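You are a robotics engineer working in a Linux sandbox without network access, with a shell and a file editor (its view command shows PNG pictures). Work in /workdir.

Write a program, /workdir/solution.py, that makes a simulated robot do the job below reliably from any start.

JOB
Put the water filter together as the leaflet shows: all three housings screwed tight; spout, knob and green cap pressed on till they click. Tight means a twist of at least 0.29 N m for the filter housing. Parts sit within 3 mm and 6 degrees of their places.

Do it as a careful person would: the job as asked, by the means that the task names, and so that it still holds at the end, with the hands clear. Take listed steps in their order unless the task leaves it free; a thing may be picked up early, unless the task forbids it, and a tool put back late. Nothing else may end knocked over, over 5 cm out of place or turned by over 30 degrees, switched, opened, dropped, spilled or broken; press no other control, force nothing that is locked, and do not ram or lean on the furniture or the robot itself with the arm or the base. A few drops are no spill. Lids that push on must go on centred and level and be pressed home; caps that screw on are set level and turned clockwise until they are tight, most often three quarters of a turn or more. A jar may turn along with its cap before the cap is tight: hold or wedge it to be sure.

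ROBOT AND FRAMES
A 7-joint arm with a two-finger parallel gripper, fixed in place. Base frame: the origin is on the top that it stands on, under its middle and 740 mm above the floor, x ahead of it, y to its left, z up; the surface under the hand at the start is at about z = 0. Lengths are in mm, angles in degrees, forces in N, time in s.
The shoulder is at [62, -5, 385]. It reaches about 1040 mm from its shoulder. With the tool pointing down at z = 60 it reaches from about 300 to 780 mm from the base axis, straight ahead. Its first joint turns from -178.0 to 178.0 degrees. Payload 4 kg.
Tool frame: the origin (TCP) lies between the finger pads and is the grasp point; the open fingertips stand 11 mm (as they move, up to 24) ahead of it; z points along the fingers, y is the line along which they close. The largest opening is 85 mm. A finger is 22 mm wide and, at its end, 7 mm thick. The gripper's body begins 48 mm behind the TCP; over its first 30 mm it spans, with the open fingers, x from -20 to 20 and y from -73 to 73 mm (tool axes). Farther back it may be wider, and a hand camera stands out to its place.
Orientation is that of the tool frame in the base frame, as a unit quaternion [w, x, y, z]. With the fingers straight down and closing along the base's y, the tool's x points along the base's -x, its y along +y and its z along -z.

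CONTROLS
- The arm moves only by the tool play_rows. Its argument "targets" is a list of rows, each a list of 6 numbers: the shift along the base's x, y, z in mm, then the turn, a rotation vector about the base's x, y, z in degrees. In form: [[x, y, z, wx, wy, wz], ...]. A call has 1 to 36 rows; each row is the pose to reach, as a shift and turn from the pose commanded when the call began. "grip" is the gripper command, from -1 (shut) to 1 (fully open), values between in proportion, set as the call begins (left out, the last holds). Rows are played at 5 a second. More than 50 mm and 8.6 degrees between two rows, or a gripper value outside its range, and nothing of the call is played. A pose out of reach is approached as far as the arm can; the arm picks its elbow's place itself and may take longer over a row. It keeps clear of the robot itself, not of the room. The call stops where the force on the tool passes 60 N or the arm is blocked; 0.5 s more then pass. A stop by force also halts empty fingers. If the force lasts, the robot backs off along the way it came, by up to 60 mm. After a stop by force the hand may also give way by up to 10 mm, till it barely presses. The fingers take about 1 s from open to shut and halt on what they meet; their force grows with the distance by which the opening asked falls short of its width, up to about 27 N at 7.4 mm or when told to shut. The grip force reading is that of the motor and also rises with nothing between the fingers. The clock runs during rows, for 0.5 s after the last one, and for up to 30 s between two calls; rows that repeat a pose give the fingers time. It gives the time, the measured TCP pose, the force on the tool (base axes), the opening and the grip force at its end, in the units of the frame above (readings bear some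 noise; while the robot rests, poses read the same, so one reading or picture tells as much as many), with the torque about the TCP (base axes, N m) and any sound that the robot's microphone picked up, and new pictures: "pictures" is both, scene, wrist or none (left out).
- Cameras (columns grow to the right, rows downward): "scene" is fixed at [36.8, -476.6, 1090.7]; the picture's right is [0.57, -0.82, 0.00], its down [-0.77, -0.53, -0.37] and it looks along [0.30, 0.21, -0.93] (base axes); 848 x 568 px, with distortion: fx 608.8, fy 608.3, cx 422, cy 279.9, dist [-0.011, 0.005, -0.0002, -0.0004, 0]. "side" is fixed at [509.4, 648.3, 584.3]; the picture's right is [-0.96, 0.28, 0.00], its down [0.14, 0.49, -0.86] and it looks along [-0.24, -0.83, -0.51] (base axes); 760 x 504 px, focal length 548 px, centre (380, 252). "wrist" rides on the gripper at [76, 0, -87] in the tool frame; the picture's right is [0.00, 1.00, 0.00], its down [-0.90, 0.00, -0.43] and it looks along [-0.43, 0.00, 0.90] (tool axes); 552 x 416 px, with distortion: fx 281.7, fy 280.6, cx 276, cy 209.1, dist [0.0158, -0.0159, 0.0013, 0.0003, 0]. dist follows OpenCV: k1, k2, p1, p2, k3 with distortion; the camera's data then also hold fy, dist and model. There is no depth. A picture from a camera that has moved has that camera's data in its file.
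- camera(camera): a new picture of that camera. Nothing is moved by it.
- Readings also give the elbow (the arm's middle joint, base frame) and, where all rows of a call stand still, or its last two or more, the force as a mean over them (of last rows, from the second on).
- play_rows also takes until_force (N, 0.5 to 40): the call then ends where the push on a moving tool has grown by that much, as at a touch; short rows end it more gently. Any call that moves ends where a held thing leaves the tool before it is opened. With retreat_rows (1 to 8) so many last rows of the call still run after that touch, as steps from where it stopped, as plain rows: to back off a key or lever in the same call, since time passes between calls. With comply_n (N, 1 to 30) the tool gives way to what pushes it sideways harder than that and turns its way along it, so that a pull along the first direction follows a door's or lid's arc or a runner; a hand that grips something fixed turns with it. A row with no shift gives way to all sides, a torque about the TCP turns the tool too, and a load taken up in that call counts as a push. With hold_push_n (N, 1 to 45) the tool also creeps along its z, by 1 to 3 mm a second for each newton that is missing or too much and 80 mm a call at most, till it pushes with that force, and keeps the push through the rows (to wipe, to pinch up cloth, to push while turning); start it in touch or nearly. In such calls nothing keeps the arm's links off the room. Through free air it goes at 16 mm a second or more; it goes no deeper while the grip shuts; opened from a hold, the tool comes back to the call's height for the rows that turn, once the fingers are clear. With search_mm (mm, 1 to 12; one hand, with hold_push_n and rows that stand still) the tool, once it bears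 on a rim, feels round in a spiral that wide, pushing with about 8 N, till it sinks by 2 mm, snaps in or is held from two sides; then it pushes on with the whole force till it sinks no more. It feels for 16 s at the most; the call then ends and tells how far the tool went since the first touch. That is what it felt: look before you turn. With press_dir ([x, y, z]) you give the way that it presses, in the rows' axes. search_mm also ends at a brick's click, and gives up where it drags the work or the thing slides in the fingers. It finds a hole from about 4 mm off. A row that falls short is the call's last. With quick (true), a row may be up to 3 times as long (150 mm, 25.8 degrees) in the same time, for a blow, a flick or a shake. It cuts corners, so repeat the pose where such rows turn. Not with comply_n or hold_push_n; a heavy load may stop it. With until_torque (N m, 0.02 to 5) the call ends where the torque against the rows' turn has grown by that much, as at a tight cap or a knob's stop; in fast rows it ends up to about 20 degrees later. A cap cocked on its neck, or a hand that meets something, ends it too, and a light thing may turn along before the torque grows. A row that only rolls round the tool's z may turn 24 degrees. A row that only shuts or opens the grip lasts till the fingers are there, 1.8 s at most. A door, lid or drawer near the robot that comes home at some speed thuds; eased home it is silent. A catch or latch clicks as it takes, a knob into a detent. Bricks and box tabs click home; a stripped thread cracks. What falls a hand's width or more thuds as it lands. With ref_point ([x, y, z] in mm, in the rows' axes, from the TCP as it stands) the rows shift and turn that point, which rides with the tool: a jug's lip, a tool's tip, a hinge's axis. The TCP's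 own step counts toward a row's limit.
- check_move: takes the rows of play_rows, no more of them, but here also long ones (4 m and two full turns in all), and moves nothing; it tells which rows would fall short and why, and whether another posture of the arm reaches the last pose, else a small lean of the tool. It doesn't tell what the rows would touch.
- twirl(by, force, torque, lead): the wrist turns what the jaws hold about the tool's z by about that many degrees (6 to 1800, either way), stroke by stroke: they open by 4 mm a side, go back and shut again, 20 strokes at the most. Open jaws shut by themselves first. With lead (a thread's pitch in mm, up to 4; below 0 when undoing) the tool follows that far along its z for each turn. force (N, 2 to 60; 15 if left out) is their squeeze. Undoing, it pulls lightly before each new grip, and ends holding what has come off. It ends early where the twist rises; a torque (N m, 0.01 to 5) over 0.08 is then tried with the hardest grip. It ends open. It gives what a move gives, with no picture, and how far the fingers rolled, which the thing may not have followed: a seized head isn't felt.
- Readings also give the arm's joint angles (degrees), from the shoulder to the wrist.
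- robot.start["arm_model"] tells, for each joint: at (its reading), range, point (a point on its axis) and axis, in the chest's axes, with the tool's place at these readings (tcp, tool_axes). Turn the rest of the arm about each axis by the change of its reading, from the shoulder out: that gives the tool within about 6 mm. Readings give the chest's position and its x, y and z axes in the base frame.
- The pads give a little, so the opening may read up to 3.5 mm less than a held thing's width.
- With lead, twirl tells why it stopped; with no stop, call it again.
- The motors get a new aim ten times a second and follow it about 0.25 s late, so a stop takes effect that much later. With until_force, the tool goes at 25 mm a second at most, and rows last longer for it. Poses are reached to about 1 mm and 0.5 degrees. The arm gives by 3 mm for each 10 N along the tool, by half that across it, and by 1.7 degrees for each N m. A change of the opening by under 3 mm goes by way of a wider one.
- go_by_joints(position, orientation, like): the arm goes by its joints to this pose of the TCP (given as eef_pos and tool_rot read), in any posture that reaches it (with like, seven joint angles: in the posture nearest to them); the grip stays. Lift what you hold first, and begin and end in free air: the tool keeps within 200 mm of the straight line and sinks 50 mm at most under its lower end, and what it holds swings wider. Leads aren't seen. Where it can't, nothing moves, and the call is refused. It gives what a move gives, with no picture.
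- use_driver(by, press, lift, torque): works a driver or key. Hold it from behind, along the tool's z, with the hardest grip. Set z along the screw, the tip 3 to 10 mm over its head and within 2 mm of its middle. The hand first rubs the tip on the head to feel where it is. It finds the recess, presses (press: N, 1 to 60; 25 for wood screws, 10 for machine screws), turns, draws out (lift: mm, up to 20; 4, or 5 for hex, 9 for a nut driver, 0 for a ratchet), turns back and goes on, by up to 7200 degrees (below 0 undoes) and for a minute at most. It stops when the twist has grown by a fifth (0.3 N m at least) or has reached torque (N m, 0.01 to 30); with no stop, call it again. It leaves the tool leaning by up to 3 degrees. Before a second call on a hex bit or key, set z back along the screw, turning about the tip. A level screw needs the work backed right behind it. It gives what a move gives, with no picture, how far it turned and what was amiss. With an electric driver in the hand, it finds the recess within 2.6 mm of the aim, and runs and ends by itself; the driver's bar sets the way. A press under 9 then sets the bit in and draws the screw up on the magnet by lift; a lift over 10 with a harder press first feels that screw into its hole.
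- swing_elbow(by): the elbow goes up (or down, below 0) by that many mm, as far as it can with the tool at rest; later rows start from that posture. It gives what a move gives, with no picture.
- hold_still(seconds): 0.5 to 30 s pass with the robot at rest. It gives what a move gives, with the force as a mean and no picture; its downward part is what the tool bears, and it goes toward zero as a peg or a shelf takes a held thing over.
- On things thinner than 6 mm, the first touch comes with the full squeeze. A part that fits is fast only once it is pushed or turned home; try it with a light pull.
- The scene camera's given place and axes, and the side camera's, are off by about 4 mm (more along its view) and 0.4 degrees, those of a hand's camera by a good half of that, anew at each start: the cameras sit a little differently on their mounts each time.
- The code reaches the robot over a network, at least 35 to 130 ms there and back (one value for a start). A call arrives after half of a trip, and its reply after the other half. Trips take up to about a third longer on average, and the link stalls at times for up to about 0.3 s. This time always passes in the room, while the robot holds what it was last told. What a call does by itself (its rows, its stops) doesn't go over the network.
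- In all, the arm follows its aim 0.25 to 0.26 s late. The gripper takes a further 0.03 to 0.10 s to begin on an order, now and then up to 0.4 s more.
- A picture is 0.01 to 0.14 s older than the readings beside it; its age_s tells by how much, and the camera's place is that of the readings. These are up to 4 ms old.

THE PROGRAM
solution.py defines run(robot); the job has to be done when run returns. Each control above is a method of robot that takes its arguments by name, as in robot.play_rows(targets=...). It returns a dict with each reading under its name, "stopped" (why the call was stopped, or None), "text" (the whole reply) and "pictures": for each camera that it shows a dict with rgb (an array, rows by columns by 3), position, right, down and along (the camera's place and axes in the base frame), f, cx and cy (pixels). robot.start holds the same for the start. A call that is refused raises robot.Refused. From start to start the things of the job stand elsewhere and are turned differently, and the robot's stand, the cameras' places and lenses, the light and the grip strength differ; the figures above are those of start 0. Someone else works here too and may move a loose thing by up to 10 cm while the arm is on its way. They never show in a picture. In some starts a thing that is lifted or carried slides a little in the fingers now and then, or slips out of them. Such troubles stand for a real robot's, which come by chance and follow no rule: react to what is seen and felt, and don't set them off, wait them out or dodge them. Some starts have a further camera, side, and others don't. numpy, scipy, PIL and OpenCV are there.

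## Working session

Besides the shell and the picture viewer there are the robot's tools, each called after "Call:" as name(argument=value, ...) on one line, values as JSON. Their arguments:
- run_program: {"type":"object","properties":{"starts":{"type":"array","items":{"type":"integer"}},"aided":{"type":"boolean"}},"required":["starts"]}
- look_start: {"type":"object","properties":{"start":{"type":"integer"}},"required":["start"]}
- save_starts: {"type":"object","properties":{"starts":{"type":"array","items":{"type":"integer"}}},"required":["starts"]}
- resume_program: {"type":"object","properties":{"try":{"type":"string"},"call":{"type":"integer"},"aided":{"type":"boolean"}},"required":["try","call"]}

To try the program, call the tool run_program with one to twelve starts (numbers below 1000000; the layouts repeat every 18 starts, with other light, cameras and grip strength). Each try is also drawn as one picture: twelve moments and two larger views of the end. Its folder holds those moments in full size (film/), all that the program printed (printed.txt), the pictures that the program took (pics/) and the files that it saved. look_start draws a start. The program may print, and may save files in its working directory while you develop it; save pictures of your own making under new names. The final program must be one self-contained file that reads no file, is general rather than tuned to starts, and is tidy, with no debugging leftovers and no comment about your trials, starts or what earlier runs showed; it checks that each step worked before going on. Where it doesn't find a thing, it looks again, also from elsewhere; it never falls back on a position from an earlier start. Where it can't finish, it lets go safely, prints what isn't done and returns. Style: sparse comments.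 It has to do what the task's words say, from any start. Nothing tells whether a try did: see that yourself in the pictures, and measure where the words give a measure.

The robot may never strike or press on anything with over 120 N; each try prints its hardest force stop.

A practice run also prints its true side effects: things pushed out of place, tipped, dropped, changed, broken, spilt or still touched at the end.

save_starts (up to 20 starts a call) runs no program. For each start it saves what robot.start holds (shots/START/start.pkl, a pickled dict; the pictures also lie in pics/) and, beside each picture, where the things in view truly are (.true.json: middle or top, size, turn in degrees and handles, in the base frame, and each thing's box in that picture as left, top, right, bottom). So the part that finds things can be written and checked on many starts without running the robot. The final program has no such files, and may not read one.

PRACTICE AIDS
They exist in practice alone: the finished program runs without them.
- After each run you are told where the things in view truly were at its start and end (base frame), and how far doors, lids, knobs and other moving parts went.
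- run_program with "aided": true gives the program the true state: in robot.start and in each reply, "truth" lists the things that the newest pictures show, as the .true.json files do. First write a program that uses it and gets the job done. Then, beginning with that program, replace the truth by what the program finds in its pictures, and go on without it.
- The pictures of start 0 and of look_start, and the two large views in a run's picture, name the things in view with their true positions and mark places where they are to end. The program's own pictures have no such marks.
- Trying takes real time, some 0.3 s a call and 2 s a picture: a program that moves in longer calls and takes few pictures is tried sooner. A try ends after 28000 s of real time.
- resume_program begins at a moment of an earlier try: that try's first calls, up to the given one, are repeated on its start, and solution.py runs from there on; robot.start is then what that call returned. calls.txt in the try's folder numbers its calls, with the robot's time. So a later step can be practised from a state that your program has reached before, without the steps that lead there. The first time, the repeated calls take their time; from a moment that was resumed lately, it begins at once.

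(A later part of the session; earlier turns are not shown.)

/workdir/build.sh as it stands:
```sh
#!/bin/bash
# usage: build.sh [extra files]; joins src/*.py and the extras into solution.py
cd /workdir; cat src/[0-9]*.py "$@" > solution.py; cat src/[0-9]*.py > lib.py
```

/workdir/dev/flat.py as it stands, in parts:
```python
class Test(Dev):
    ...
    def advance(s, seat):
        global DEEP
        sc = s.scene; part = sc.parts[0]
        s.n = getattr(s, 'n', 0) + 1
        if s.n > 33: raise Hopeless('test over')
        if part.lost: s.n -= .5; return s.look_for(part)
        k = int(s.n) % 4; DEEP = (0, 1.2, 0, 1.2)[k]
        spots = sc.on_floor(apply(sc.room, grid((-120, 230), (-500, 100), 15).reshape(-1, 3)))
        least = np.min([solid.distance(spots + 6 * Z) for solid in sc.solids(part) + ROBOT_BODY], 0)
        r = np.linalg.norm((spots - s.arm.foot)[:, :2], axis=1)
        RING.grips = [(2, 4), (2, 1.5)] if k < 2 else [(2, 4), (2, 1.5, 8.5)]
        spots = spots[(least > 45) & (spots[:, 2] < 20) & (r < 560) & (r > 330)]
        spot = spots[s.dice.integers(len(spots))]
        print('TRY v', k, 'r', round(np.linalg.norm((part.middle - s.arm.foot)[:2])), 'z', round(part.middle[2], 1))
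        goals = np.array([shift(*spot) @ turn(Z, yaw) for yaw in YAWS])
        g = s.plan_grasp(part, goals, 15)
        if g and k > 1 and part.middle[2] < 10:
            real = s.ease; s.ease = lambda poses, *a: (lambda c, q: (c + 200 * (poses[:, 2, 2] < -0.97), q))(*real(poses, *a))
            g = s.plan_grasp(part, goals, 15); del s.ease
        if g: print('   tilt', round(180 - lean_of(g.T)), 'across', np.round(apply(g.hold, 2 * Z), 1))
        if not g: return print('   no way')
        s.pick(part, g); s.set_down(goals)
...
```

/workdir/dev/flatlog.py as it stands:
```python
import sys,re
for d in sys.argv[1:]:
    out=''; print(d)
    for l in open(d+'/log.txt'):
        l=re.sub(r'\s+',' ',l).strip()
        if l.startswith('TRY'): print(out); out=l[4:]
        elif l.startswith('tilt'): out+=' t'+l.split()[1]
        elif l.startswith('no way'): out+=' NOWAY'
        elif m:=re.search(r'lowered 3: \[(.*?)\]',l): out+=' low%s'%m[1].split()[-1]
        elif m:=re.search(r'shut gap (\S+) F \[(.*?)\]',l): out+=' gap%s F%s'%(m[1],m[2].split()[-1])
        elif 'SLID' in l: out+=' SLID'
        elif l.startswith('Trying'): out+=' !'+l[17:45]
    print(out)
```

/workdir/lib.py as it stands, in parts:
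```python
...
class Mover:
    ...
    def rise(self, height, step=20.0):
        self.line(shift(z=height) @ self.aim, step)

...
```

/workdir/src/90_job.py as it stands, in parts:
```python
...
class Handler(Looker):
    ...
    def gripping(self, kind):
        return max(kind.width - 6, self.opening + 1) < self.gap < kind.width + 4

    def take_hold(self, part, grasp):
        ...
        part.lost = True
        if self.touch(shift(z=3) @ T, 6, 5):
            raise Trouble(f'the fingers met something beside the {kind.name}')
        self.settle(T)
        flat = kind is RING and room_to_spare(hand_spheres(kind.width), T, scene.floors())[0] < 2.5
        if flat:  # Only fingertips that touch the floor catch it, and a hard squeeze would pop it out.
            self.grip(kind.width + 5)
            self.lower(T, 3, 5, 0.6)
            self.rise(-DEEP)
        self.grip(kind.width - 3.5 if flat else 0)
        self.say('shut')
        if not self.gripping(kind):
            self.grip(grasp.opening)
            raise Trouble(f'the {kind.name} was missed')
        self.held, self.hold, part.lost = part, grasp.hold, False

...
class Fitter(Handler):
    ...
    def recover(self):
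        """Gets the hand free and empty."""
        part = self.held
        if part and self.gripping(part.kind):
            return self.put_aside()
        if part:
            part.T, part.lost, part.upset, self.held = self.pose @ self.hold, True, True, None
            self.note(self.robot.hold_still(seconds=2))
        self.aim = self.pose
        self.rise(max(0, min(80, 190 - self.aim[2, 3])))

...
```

Call:
run_program(starts=[1809,1832], aided=true)

```text
start 1809: the program ran to its end; ended at 1184 s after 603 calls; force stops 0; side effects: none; picture: runs/033_start1809/film.png
truly, at the start (base frame, mm): water filter base middle [310.0, -31.0, 29.0], turned 58.0 degrees; sealing ring middle [219.0, 376.0, 14.0], turned -90.0 degrees; sediment cartridge middle [596.0, 335.0, 46.0], turned -51.0 degrees; cartridge stopper middle [382.0, 186.0, 12.0], turned -18.0 degrees; sealing ring middle [219.0, 295.0, 14.0], turned -90.0 degrees; carbon cartridge middle [368.0, 339.0, 50.0], turned -13.0 degrees; cartridge stopper middle [445.0, 204.0, 12.0], turned -57.0 degrees; sealing ring middle [219.0, 214.0, 14.0], turned -90.0 degrees; mineral cartridge middle [294.0, 326.0, 50.0], turned 98.0 degrees; cartridge stopper middle [443.0, 372.0, 12.0], turned 94.0 degrees; filter housing middle [422.0, -277.0, 64.0], turned -102.0 degrees; filter housing middle [214.0, -297.0, 64.0], turned 57.0 degrees; filter housing middle [358.0, -373.0, 64.0], turned 94.0 degrees; filter spout middle [300.0, -330.0, 74.0], turned -90.0 degrees; flow knob middle [247.0, -373.0, 14.0], turned -139.0 degrees; vent cap middle [74.0, -254.0, 7.0], turned -47.0 degrees
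truly, at the end (base frame, mm): water filter base middle [310.0, -31.0, 29.0], turned 58.0 degrees; sealing ring middle [219.0, 376.0, 14.0], turned -90.0 degrees; sediment cartridge middle [596.0, 335.0, 46.0], turned -51.0 degrees; cartridge stopper middle [382.0, 186.0, 12.0], turned -18.0 degrees; sealing ring middle [219.0, 295.0, 14.0], turned -90.0 degrees; carbon cartridge middle [368.0, 339.0, 50.0], turned -13.0 degrees; cartridge stopper middle [445.0, 204.0, 12.0], turned -57.0 degrees; sealing ring middle [430.0, -83.0, 2.0], turned 41.0 degrees; mineral cartridge middle [294.0, 326.0, 50.0], turned 98.0 degrees; cartridge stopper middle [443.0, 372.0, 12.0], turned 94.0 degrees; filter housing middle [422.0, -277.0, 64.0], turned -102.0 degrees; filter housing middle [214.0, -297.0, 64.0], turned 57.0 degrees; filter housing middle [358.0, -373.0, 64.0], turned 94.0 degrees; filter spout middle [300.0, -330.0, 74.0], turned -90.0 degrees; flow knob middle [247.0, -373.0, 14.0], turned -139.0 degrees; vent cap middle [74.0, -254.0, 7.0], turned -47.0 degrees
Giving up, as the vent cap could not be fitted. Not fitted: vent cap, knob, ring, ring, ring, sediment cartridge, carbon cartridge, mineral cartridge, stopper, stopper, stopper, housing, housing, housing, spout 602 calls; 7 troubles

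start 1832: the program ran to its end; ended at 1104 s after 519 calls; force stops 0; side effects: none; picture: runs/033_start1832/film.png
truly, at the start (base frame, mm): water filter base middle [331.0, 352.0, 29.0], turned 90.0 degrees; sealing ring middle [219.0, 776.0, 14.0], turned -90.0 degrees; sediment cartridge middle [386.0, 678.0, 50.0], turned 176.0 degrees; cartridge stopper middle [278.0, 620.0, 12.0], turned 13.0 degrees; sealing ring middle [219.0, 695.0, 14.0], turned -90.0 degrees; carbon cartridge middle [445.0, 345.0, 46.0], turned 179.0 degrees; cartridge stopper middle [456.0, 561.0, 9.0], turned 97.0 degrees; sealing ring middle [219.0, 614.0, 14.0], turned -90.0 degrees; mineral cartridge middle [561.0, 685.0, 46.0], turned 20.0 degrees; cartridge stopper middle [414.0, 607.0, 12.0], turned -79.0 degrees; filter housing middle [460.0, 55.0, 64.0], turned -98.0 degrees; filter housing middle [283.0, -96.0, 64.0], turned 91.0 degrees; filter housing middle [467.0, -23.0, 64.0], turned 80.0 degrees; filter spout middle [332.0, 9.0, 74.0], turned -98.0 degrees; flow knob middle [363.0, -80.0, 14.0], turned -27.0 degrees; vent cap middle [223.0, 358.0, 7.0], turned 78.0 degrees
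truly, at the end (base frame, mm): water filter base middle [331.0, 352.0, 29.0], turned 90.0 degrees; sealing ring middle [219.0, 776.0, 14.0], turned -90.0 degrees; sediment cartridge middle [386.0, 678.0, 50.0], turned 176.0 degrees; cartridge stopper middle [278.0, 620.0, 12.0], turned 13.0 degrees; sealing ring middle [219.0, 695.0, 14.0], turned -90.0 degrees; carbon cartridge middle [445.0, 345.0, 46.0], turned 179.0 degrees; cartridge stopper middle [456.0, 561.0, 9.0], turned 97.0 degrees; sealing ring middle [160.0, 390.0, 2.0], turned -118.0 degrees; mineral cartridge middle [561.0, 685.0, 46.0], turned 20.0 degrees; cartridge stopper middle [414.0, 607.0, 12.0], turned -79.0 degrees; filter housing middle [460.0, 55.0, 64.0], turned -98.0 degrees; filter housing middle [283.0, -96.0, 64.0], turned 91.0 degrees; filter housing middle [467.0, -23.0, 64.0], turned 80.0 degrees; filter spout middle [332.0, 9.0, 74.0], turned -98.0 degrees; flow knob middle [363.0, -80.0, 14.0], turned -27.0 degrees; vent cap middle [223.0, 358.0, 7.0], turned 78.0 degrees
Giving up, as the vent cap could not be fitted. Not fitted: vent cap, knob, ring, ring, ring, sediment cartridge, carbon cartridge, mineral cartridge, stopper, stopper, stopper, housing, housing, housing, spout 519 calls; 9 troubles
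```

```bash
cd /workdir && python3 dev/flatlog.py runs/033_* | sort | sed 's/^v //; s/ r [0-9]* / /; s/ low[-0-9.]*$//' | cut -c1-70
```

```text
runs/033_start1809
runs/033_start1832
0 z 2.9 t1 low-2.5 gap57.4 F3.7
0 z 2.5 t1 low-1.4 gap57.2 F2.5
0 z 2.7 t0 low-2.2 gap58.1 F2.2
0 z 3.8 t1 low-3.1 gap57.3 F2.9 !a move ended early: the held
0 z 6.7 t1 low-2.1 gap57.4 F2.5
0 z 7.3 t1 low-3.1 gap57.7 F2.6 !the ring is held awkwardly.
0 z 3.2 t1 low-2.6 gap57.9 F2.5
0 z 3.3 t1 low-2.9 gap57.4 F3.2 !a move ended early: the held
0 z 3.0 t0 low-2.7 gap57.1 F1.9
1 z 14.0 t0 gap58.0 F0.4 SLID
1 z 3.0 t1 low-2.5 gap56.9 F5.9
1 z 6.6 t1 low-1.6 gap57.4 F3.6 !the ring is held awkwardly.
1 z 3.5 t1 low-3.2 gap58.1 F6.
1 z 3.0 t1 low-2.2 gap57.4 F4.6 SLID
1 z 2.9 t0 low-2.6 gap57.9 F7.6
1 z 3.0 NOWAY
1 z 3.6 t1 low-2.8 gap57.2 F6.4
1 z 3.4 t0 low-2.9 gap57.2 F5.
1 z 3.3 t1 low-2.6 gap57.9 F5. !the ring slipped out of the  !a part s
1 z 7.1 t1 low-2.5 gap57.1 F5.
1 z 2.6 t1 low-2.1 gap56.9 F5.4 SLID
1 z 14.0 t0 gap58.0 F0.2 SLID
2 z 3.2 t15 low-2.2 gap57.8 F3.1
2 z 3.0 t14 low-1.9 gap57.9 F2.6 !a part slipped out of the fi
2 z 3.2 t14 low-2.2 gap57.6 F3. !a part slipped out of the fi
2 z 3.0 t23 low-1.4 gap56.7 F3.
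2 z 3.3 t16 low-2.3 gap56.8 F1.9
2 z 3.1 t14 low-1.7 gap57.3 F2.3
2 z 3.3 t15 low-2.3 gap57.0 F2.2
2 z 2.7 t15 low-1.6 gap56.8 F2.8
2 z 7.1 t14 low-2. gap57.4 F2.4
2 z 6.9 t15 !the ring is not where it was
2 z 3.2 t14 low-1.5 gap57.8 F2.4 !a part slipped out of the fi !the ri
2 z 2.6 t15 low-1.6 gap57.3 F2.5
3 z 3.3 t15 low-1.7 gap57.5 F5.4 !a part slipped out of the fi !the ri
3 z 2.8 t15 low-1.7 gap58.2 F5.7 !a part slipped out of the fi !the ri
3 z 7.1 t14 low-2.2 gap58.0 F5.5
3 z 3.3 t15 low-2.2 gap57.8 F6.4
3 z 3.1 t16 low-2.1 gap57.0 F6.2
3 z 2.7 t15 low-1.7 gap57.8 F2.4 !a part slipped out of the fi
3 z 7.0 t15 low-2.1 gap56.7 F6.9
3 z 7.0 t16 low-2.2 gap58.0 F7.4
3 z 3.3 t15 low-2.2 gap57.4 F5.8
3 z 2.9 t15 low-2.1 gap56.5 F5.1
```

```bash
cd /workdir && python3 - <<'E'
from dev.ed import sub
sub('src/90_job.py', "            self.rise(-DEEP)\n", "")
E
for d in runs/033_*; do grep -B5 -A4 -E "awkwardly|the ring slipped" $d/log.txt | sed 's/  */ /g; s/\[[0-9, ]*\] score/s/' | cut -c1-150; done | head -50
```

```text
TRY v 0 r 407 z 7.3
 tilt 1 across [ 0. 0. 17.8]
 hover ring s 0.99 seen 1.0 p [ 0. -0.4 0. 0. 0. 0. ] lean 1 err [-0.1 0.1 1.3] true tilt 0
 369 718.9 lowered 3: [ 0. 0. -3.1] gap 63.7 F [-0.5 -0.2 1.4] stop
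 371 720.8 shut gap 57.7 F [0.2 0. 2.6] 
Trying again, as the ring is held awkwardly.
 held ring s 0.96 seen 1.0 p [-0.4 0.4 -0.2 -0.1 -0.5 0. ] lean 0 same 0.90 err [0.7 0.2 0.1] true tilt 1
 377 733.2 lowered 3: [ 0.7 0.5 -0.1] gap 57.7 F [0. 0.5 0.5] stop
 inspect ring s 0.98 seen 2.0 p [-1. 0.8 1. 0.1 -0.8 1.4] lean 1 worth 0.89 err [-0.1 1.4 1. ] true tilt 0
TRY v 1 r 393 z 3.0
--
TRY v 1 r 339 z 6.6
 tilt 1 across [ 0. 0. 17.8]
 hover ring s 0.93 seen 1.0 p [-0.1 -0.2 0. 0. 0. 0. ] lean 1 err [-0.1 0.4 0.6] true tilt 0
 490 947.8 lowered 3: [ 0.1 -0.2 -1.6] gap 62.8 F [-0.4 0.1 0.9] stop
 492 949.7 shut gap 57.4 F [0.3 0.4 3.6] 
Trying again, as the ring is held awkwardly.
 held ring s 0.92 seen 1.0 p [-0. 0.3 -0.1 0.2 2.4 0. ] lean 1 same 0.88 err [ 0.4 -0. 0.1] true tilt 1
 497 961.5 lowered 3: [-0.7 0.2 0.4] gap 57.4 F [-0.7 0. 0.1] stop
 inspect ring s 0.97 seen 2.0 p [-0.1 0.3 0.8 0.7 0.4 3.7] lean 1 worth 0.88 err [0.3 0.7 1.2] true tilt 0
TRY v 2 r 393 z 3.2
 hover ring s 0.99 seen 1.0 p [0. 0.1 0. 0. 0. 0. ] lean 1 err [1.2 0.3 1.2] true tilt 0
 49 124.5 lowered 3: [ 0.3 -0.2 -1.5] gap 62.7 F [-0.2 0. -0.1] stop
 51 126.4 shut gap 57.8 F [ 1.1 -1.1 2.4] 
 ~ 52 play_rows stopped in row 3: the held thing left the tool; the commanded pose is now the measured one 
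Trying again, as a part slipped out of the fingers.
Trying again, as the ring slipped out of the fingers.
 inspect ring s 0.04 seen 3.7 p [-0.3 -1.4 0.4 0.1 -0.9 -0.6] lean 1 worth 0.00 err [-44.2 -19.8 8.4] true tilt 0
 base base s 0.95 seen 2.0 p [0. 0. 0. 0. 0. 0.] lean 0 
 again ring s 1.00 seen 2.0 p [-0.7 -1.3 0.6 -0.1 1. -2.1] lean 1 worth 0.91 err [0.4 0.4 0.6] true tilt 0
 inspect ring s 0.94 seen 2.0 p [-0. -0.2 0.3 0.3 -1.2 1.7] lean 0 worth 0.85 err [0.4 0.2 0.9] true tilt 0
--
 hover ring s 0.97 seen 1.0 p [-0.2 0. 0. 0. 0. 0. ] lean 1 err [ 0.5 -0.1 1.3] true tilt 0
 173 408.6 lowered 3: [-0.2 -0.6 -1.7] gap 63.0 F [-0.2 0.3 1.1] stop
 175 410.6 shut gap 57.5 F [ 1.1 -1.8 5.4] 
 ~ 176 play_rows stopped in row 3: the held thing left the tool; the commanded pose is now the measured one 
Trying again, as a part slipped out of the fingers.
Trying again, as the ring slipped out of the fingers.
 inspect ring s 0.00 seen 4.0 p [ 0.2 0.1 -0.1 0. -0. -0. ] lean 0 worth 0.00 err [ 1.2 97.9 37.9] true tilt 0
 base base s 0.96 seen 2.0 p [-0. -0. 0. 0. 0. -0.] lean 0 
 again ring s 1.00 seen 2.0 p [ 1.1 -3.9 1. -1.2 0.7 0.5] lean 1 worth 0.91 err [ 1. -0.1 1. ] true tilt 0
 inspect ring s 0.92 seen 2.0 p [-0.2 -0.3 0. 0.9 -0.1 1.3] lean 1 worth 0.84 err [ 0.9 -0.4 1. ] true tilt 0
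--
TRY v 1 r 423 z 3.3
 tilt 1 across [ 0. 0. 17.8]
 hover ring s 0.98 seen 1.0 p [ 0.2 -0.5 0. 0. 0. 0. ] lean 1 err [ 0.3 -0.6 1.3] true tilt 0
 308 690.1 lowered 3: [ 0.1 0.1 -2.6] gap 63.4 F [ 0.2 -0.2 0.5] stop
 310 692.5 shut gap 57.9 F [-0.2 -0.5 5. ] 
Trying again, as the ring slipped out of the fingers.
 ~ 315 play_rows stopped in row 1: the held thing left the tool; the commanded pose is now the measured one 
```

```bash
cd /workdir && python3 - <<'E'
from dev.ed import sub
J='src/90_job.py'
sub(J, "        if part and self.gripping(part.kind):\n", "        if part and self.gripping(part.kind) and 'left the tool' not in self.stopped:\n")
sub(J, "kind.width - 3.5 if flat", "kind.width - SQ if flat")
sub(J, "self.opening + 1) <", "self.opening + 0.3) <")
s=open('dev/flat.py').read()
s=s.replace("global DEEP","global SQ").replace("k = int(s.n) % 4; DEEP = (0, 1.2, 0, 1.2)[k]","k = 0; SQ = (1.5, 2.3)[int(s.n) % 2]").replace("'TRY v', k,","'TRY v', SQ,")
open('dev/flat.py','w').write(s)
E
./build.sh dev/hook.py dev/flat.py
```

```text
(no output)
```

Call:
run_program(starts=[1809,1832], aided=true)

```text
start 1809: the program ran to its end; ended at 1358 s after 687 calls; force stops 0; side effects: none; picture: runs/034_start1809/film.png
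truly, at the start (base frame, mm): water filter base middle [310.0, -31.0, 29.0], turned 58.0 degrees; sealing ring middle [219.0, 376.0, 14.0], turned -90.0 degrees; sediment cartridge middle [596.0, 335.0, 46.0], turned -51.0 degrees; cartridge stopper middle [382.0, 186.0, 12.0], turned -18.0 degrees; sealing ring middle [219.0, 295.0, 14.0], turned -90.0 degrees; carbon cartridge middle [368.0, 339.0, 50.0], turned -13.0 degrees; cartridge stopper middle [445.0, 204.0, 12.0], turned -57.0 degrees; sealing ring middle [219.0, 214.0, 14.0], turned -90.0 degrees; mineral cartridge middle [294.0, 326.0, 50.0], turned 98.0 degrees; cartridge stopper middle [443.0, 372.0, 12.0], turned 94.0 degrees; filter housing middle [422.0, -277.0, 64.0], turned -102.0 degrees; filter housing middle [214.0, -297.0, 64.0], turned 57.0 degrees; filter housing middle [358.0, -373.0, 64.0], turned 94.0 degrees; filter spout middle [300.0, -330.0, 74.0], turned -90.0 degrees; flow knob middle [247.0, -373.0, 14.0], turned -139.0 degrees; vent cap middle [74.0, -254.0, 7.0], turned -47.0 degrees
truly, at the end (base frame, mm): water filter base middle [310.0, -31.0, 29.0], turned 58.0 degrees; sealing ring middle [219.0, 376.0, 14.0], turned -90.0 degrees; sediment cartridge middle [596.0, 335.0, 46.0], turned -51.0 degrees; cartridge stopper middle [382.0, 186.0, 12.0], turned -18.0 degrees; sealing ring middle [219.0, 295.0, 14.0], turned -90.0 degrees; carbon cartridge middle [368.0, 339.0, 50.0], turned -13.0 degrees; cartridge stopper middle [445.0, 204.0, 12.0], turned -57.0 degrees; sealing ring middle [384.0, -160.0, 2.0], turned 135.0 degrees; mineral cartridge middle [294.0, 326.0, 50.0], turned 98.0 degrees; cartridge stopper middle [443.0, 372.0, 12.0], turned 94.0 degrees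; filter housing middle [422.0, -277.0, 64.0], turned -102.0 degrees; filter housing middle [214.0, -297.0, 64.0], turned 57.0 degrees; filter housing middle [358.0, -373.0, 64.0], turned 94.0 degrees; filter spout middle [300.0, -330.0, 74.0], turned -90.0 degrees; flow knob middle [247.0, -373.0, 14.0], turned -139.0 degrees; vent cap middle [74.0, -254.0, 7.0], turned -47.0 degrees
Giving up, as the vent cap could not be fitted. Not fitted: vent cap, knob, ring, ring, ring, sediment cartridge, carbon cartridge, mineral cartridge, stopper, stopper, stopper, housing, housing, housing, spout 687 calls; 2 troubles

start 1832: the program ran to its end; ended at 1240 s after 623 calls; force stops 0; side effects: none; picture: runs/034_start1832/film.png
truly, at the start (base frame, mm): water filter base middle [331.0, 352.0, 29.0], turned 90.0 degrees; sealing ring middle [219.0, 776.0, 14.0], turned -90.0 degrees; sediment cartridge middle [386.0, 678.0, 50.0], turned 176.0 degrees; cartridge stopper middle [278.0, 620.0, 12.0], turned 13.0 degrees; sealing ring middle [219.0, 695.0, 14.0], turned -90.0 degrees; carbon cartridge middle [445.0, 345.0, 46.0], turned 179.0 degrees; cartridge stopper middle [456.0, 561.0, 9.0], turned 97.0 degrees; sealing ring middle [219.0, 614.0, 14.0], turned -90.0 degrees; mineral cartridge middle [561.0, 685.0, 46.0], turned 20.0 degrees; cartridge stopper middle [414.0, 607.0, 12.0], turned -79.0 degrees; filter housing middle [460.0, 55.0, 64.0], turned -98.0 degrees; filter housing middle [283.0, -96.0, 64.0], turned 91.0 degrees; filter housing middle [467.0, -23.0, 64.0], turned 80.0 degrees; filter spout middle [332.0, 9.0, 74.0], turned -98.0 degrees; flow knob middle [363.0, -80.0, 14.0], turned -27.0 degrees; vent cap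 middle [223.0, 358.0, 7.0], turned 78.0 degrees
truly, at the end (base frame, mm): water filter base middle [331.0, 352.0, 29.0], turned 90.0 degrees; sealing ring middle [219.0, 776.0, 14.0], turned -90.0 degrees; sediment cartridge middle [386.0, 678.0, 50.0], turned 176.0 degrees; cartridge stopper middle [278.0, 620.0, 12.0], turned 13.0 degrees; sealing ring middle [219.0, 695.0, 14.0], turned -90.0 degrees; carbon cartridge middle [445.0, 345.0, 46.0], turned 179.0 degrees; cartridge stopper middle [456.0, 561.0, 9.0], turned 97.0 degrees; sealing ring middle [160.0, 451.0, 2.0], turned 2.0 degrees; mineral cartridge middle [561.0, 685.0, 46.0], turned 20.0 degrees; cartridge stopper middle [414.0, 607.0, 12.0], turned -79.0 degrees; filter housing middle [460.0, 55.0, 64.0], turned -98.0 degrees; filter housing middle [283.0, -96.0, 64.0], turned 91.0 degrees; filter housing middle [467.0, -23.0, 64.0], turned 80.0 degrees; filter spout middle [332.0, 9.0, 74.0], turned -98.0 degrees; flow knob middle [363.0, -80.0, 14.0], turned -27.0 degrees; vent cap middle [223.0, 358.0, 7.0], turned 78.0 degrees
Giving up, as the vent cap could not be fitted. Not fitted: vent cap, knob, ring, ring, ring, sediment cartridge, carbon cartridge, mineral cartridge, stopper, stopper, stopper, housing, housing, housing, spout 623 calls; 1 troubles
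```

```bash
cd /workdir && python3 dev/flatlog.py runs/034_* | sort | sed 's/^v //; s/ r [0-9]* z [0-9.]*//; s/ low[-0-9.]*//g; s/ t[01] / /' | cut -c1-50 | paste - -
```

```text
	
runs/034_start1809	runs/034_start1832
1.5 gap57.9 F2.8	1.5 gap58.2 F2.8 !a move ended early: the held
1.5 gap57.8 F2.3	1.5 gap57.9 F3.
1.5 gap57.8 F2.5	1.5 gap57.9 F2.9
1.5 gap58.0 F2.7	1.5 gap57.9 F2.4
1.5 gap56.7 F3.3 !the ring was missed.	1.5 gap58.0 F2.6
1.5 gap57.0 F2.4	1.5 gap57.6 F2.3
1.5 gap57.6 F2.8	1.5 gap57.9 F2.6
1.5 gap57.9 F2.	1.5 gap57.2 F2.8
1.5 gap57.8 F2.2	1.5 gap57.6 F2.2
1.5 gap58.0 F2.4	1.5 gap57.3 F2. SLID
1.5 gap58.2 F2.8	1.5 gap57.5 F2.4
1.5 gap57.8 F2.6	1.5 gap57.1 F2.1
1.5 gap57.9 F2.3	1.5 gap57.9 F2.3 SLID
1.5 !the ring is not where it was	1.5 gap57.5 F2.
2.3 gap57.5 F0.3	2.3 gap57.6 F2.8
2.3 gap58.3 F2.7 SLID	2.3 gap57.6 F2.9
2.3 gap57.6 F2.8	2.3 gap58.0 F2.8
2.3 gap58.0 F3.2	2.3 gap58.2 F2.3
2.3 gap57.6 F2.7	2.3 gap57.5 F2.7
2.3 gap58.0 F3.1	2.3 gap57.6 F2.6
2.3 gap57.2 F4.1	2.3 gap58.1 F2.5
2.3 gap57.4 F2.7	2.3 gap57.5 F2.7
2.3 gap57.2 F2.4	2.3 gap57.5 F3.
2.3 gap57.7 F2.5	2.3 gap58.0 F2.2
2.3 gap56.8 F3.5	2.3 gap56.8 F3.2
2.3 gap57.1 F3.3	2.3 gap57.7 F2.1
2.3 gap57.6 F2.3	2.3 gap57.4 F3.4
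2.3 gap58.0 F0.1 SLID	
```

```bash
cd /workdir && ls && wc -l src/*.py && cat final.sh build.sh && grep -n "SQ\|self.opening" src/*.py
```

```text
__pycache__
build.sh
dev
explore_head.py
final.sh
geo.py
lib.py
mont.py
o1.txt
o2.txt
old
pics
rect.py
runs
shots
solution.py
src
start0
t1.py
t10.py
t2.py
t3.py
t4.py
t5.py
t6.py
t7.py
t8.py
t9.py
truth.py
   83 src/10_head.py
  177 src/20_arm.py
  148 src/30_motion.py
   22 src/40_room.py
  220 src/50_view.py
   95 src/60_parts.py
  240 src/70_scene.py
  243 src/80_look.py
  590 src/90_job.py
 1818 total
#!/bin/bash
cd /workdir; cat src/[0-9]*.py > lib.py
grep -v -E '^\s*(self\.(debug|say)\(|self\.p = p$)' lib.py > solution.py
python3 -m py_compile solution.py && awk 'length > 120 {print FILENAME": "FNR": "length}' solution.py; python3 -m pyflakes solution.py 2>/dev/null; wc -l solution.py
#!/bin/bash
# usage: build.sh [extra files]; joins src/*.py and the extras into solution.py
cd /workdir; cat src/[0-9]*.py "$@" > solution.py; cat src/[0-9]*.py > lib.py
src/30_motion.py:14:        self.opening = self.gap
src/30_motion.py:31:            self.opening = float(np.clip(opening, 0, 85))
src/30_motion.py:32:            options['grip'] = self.opening / 42.5 - 1
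src/90_job.py:73:        return max(kind.width - 6, self.opening + 0.3) < self.gap < kind.width + 4
src/90_job.py:98:        self.grip(kind.width - SQ if flat else 0)
```

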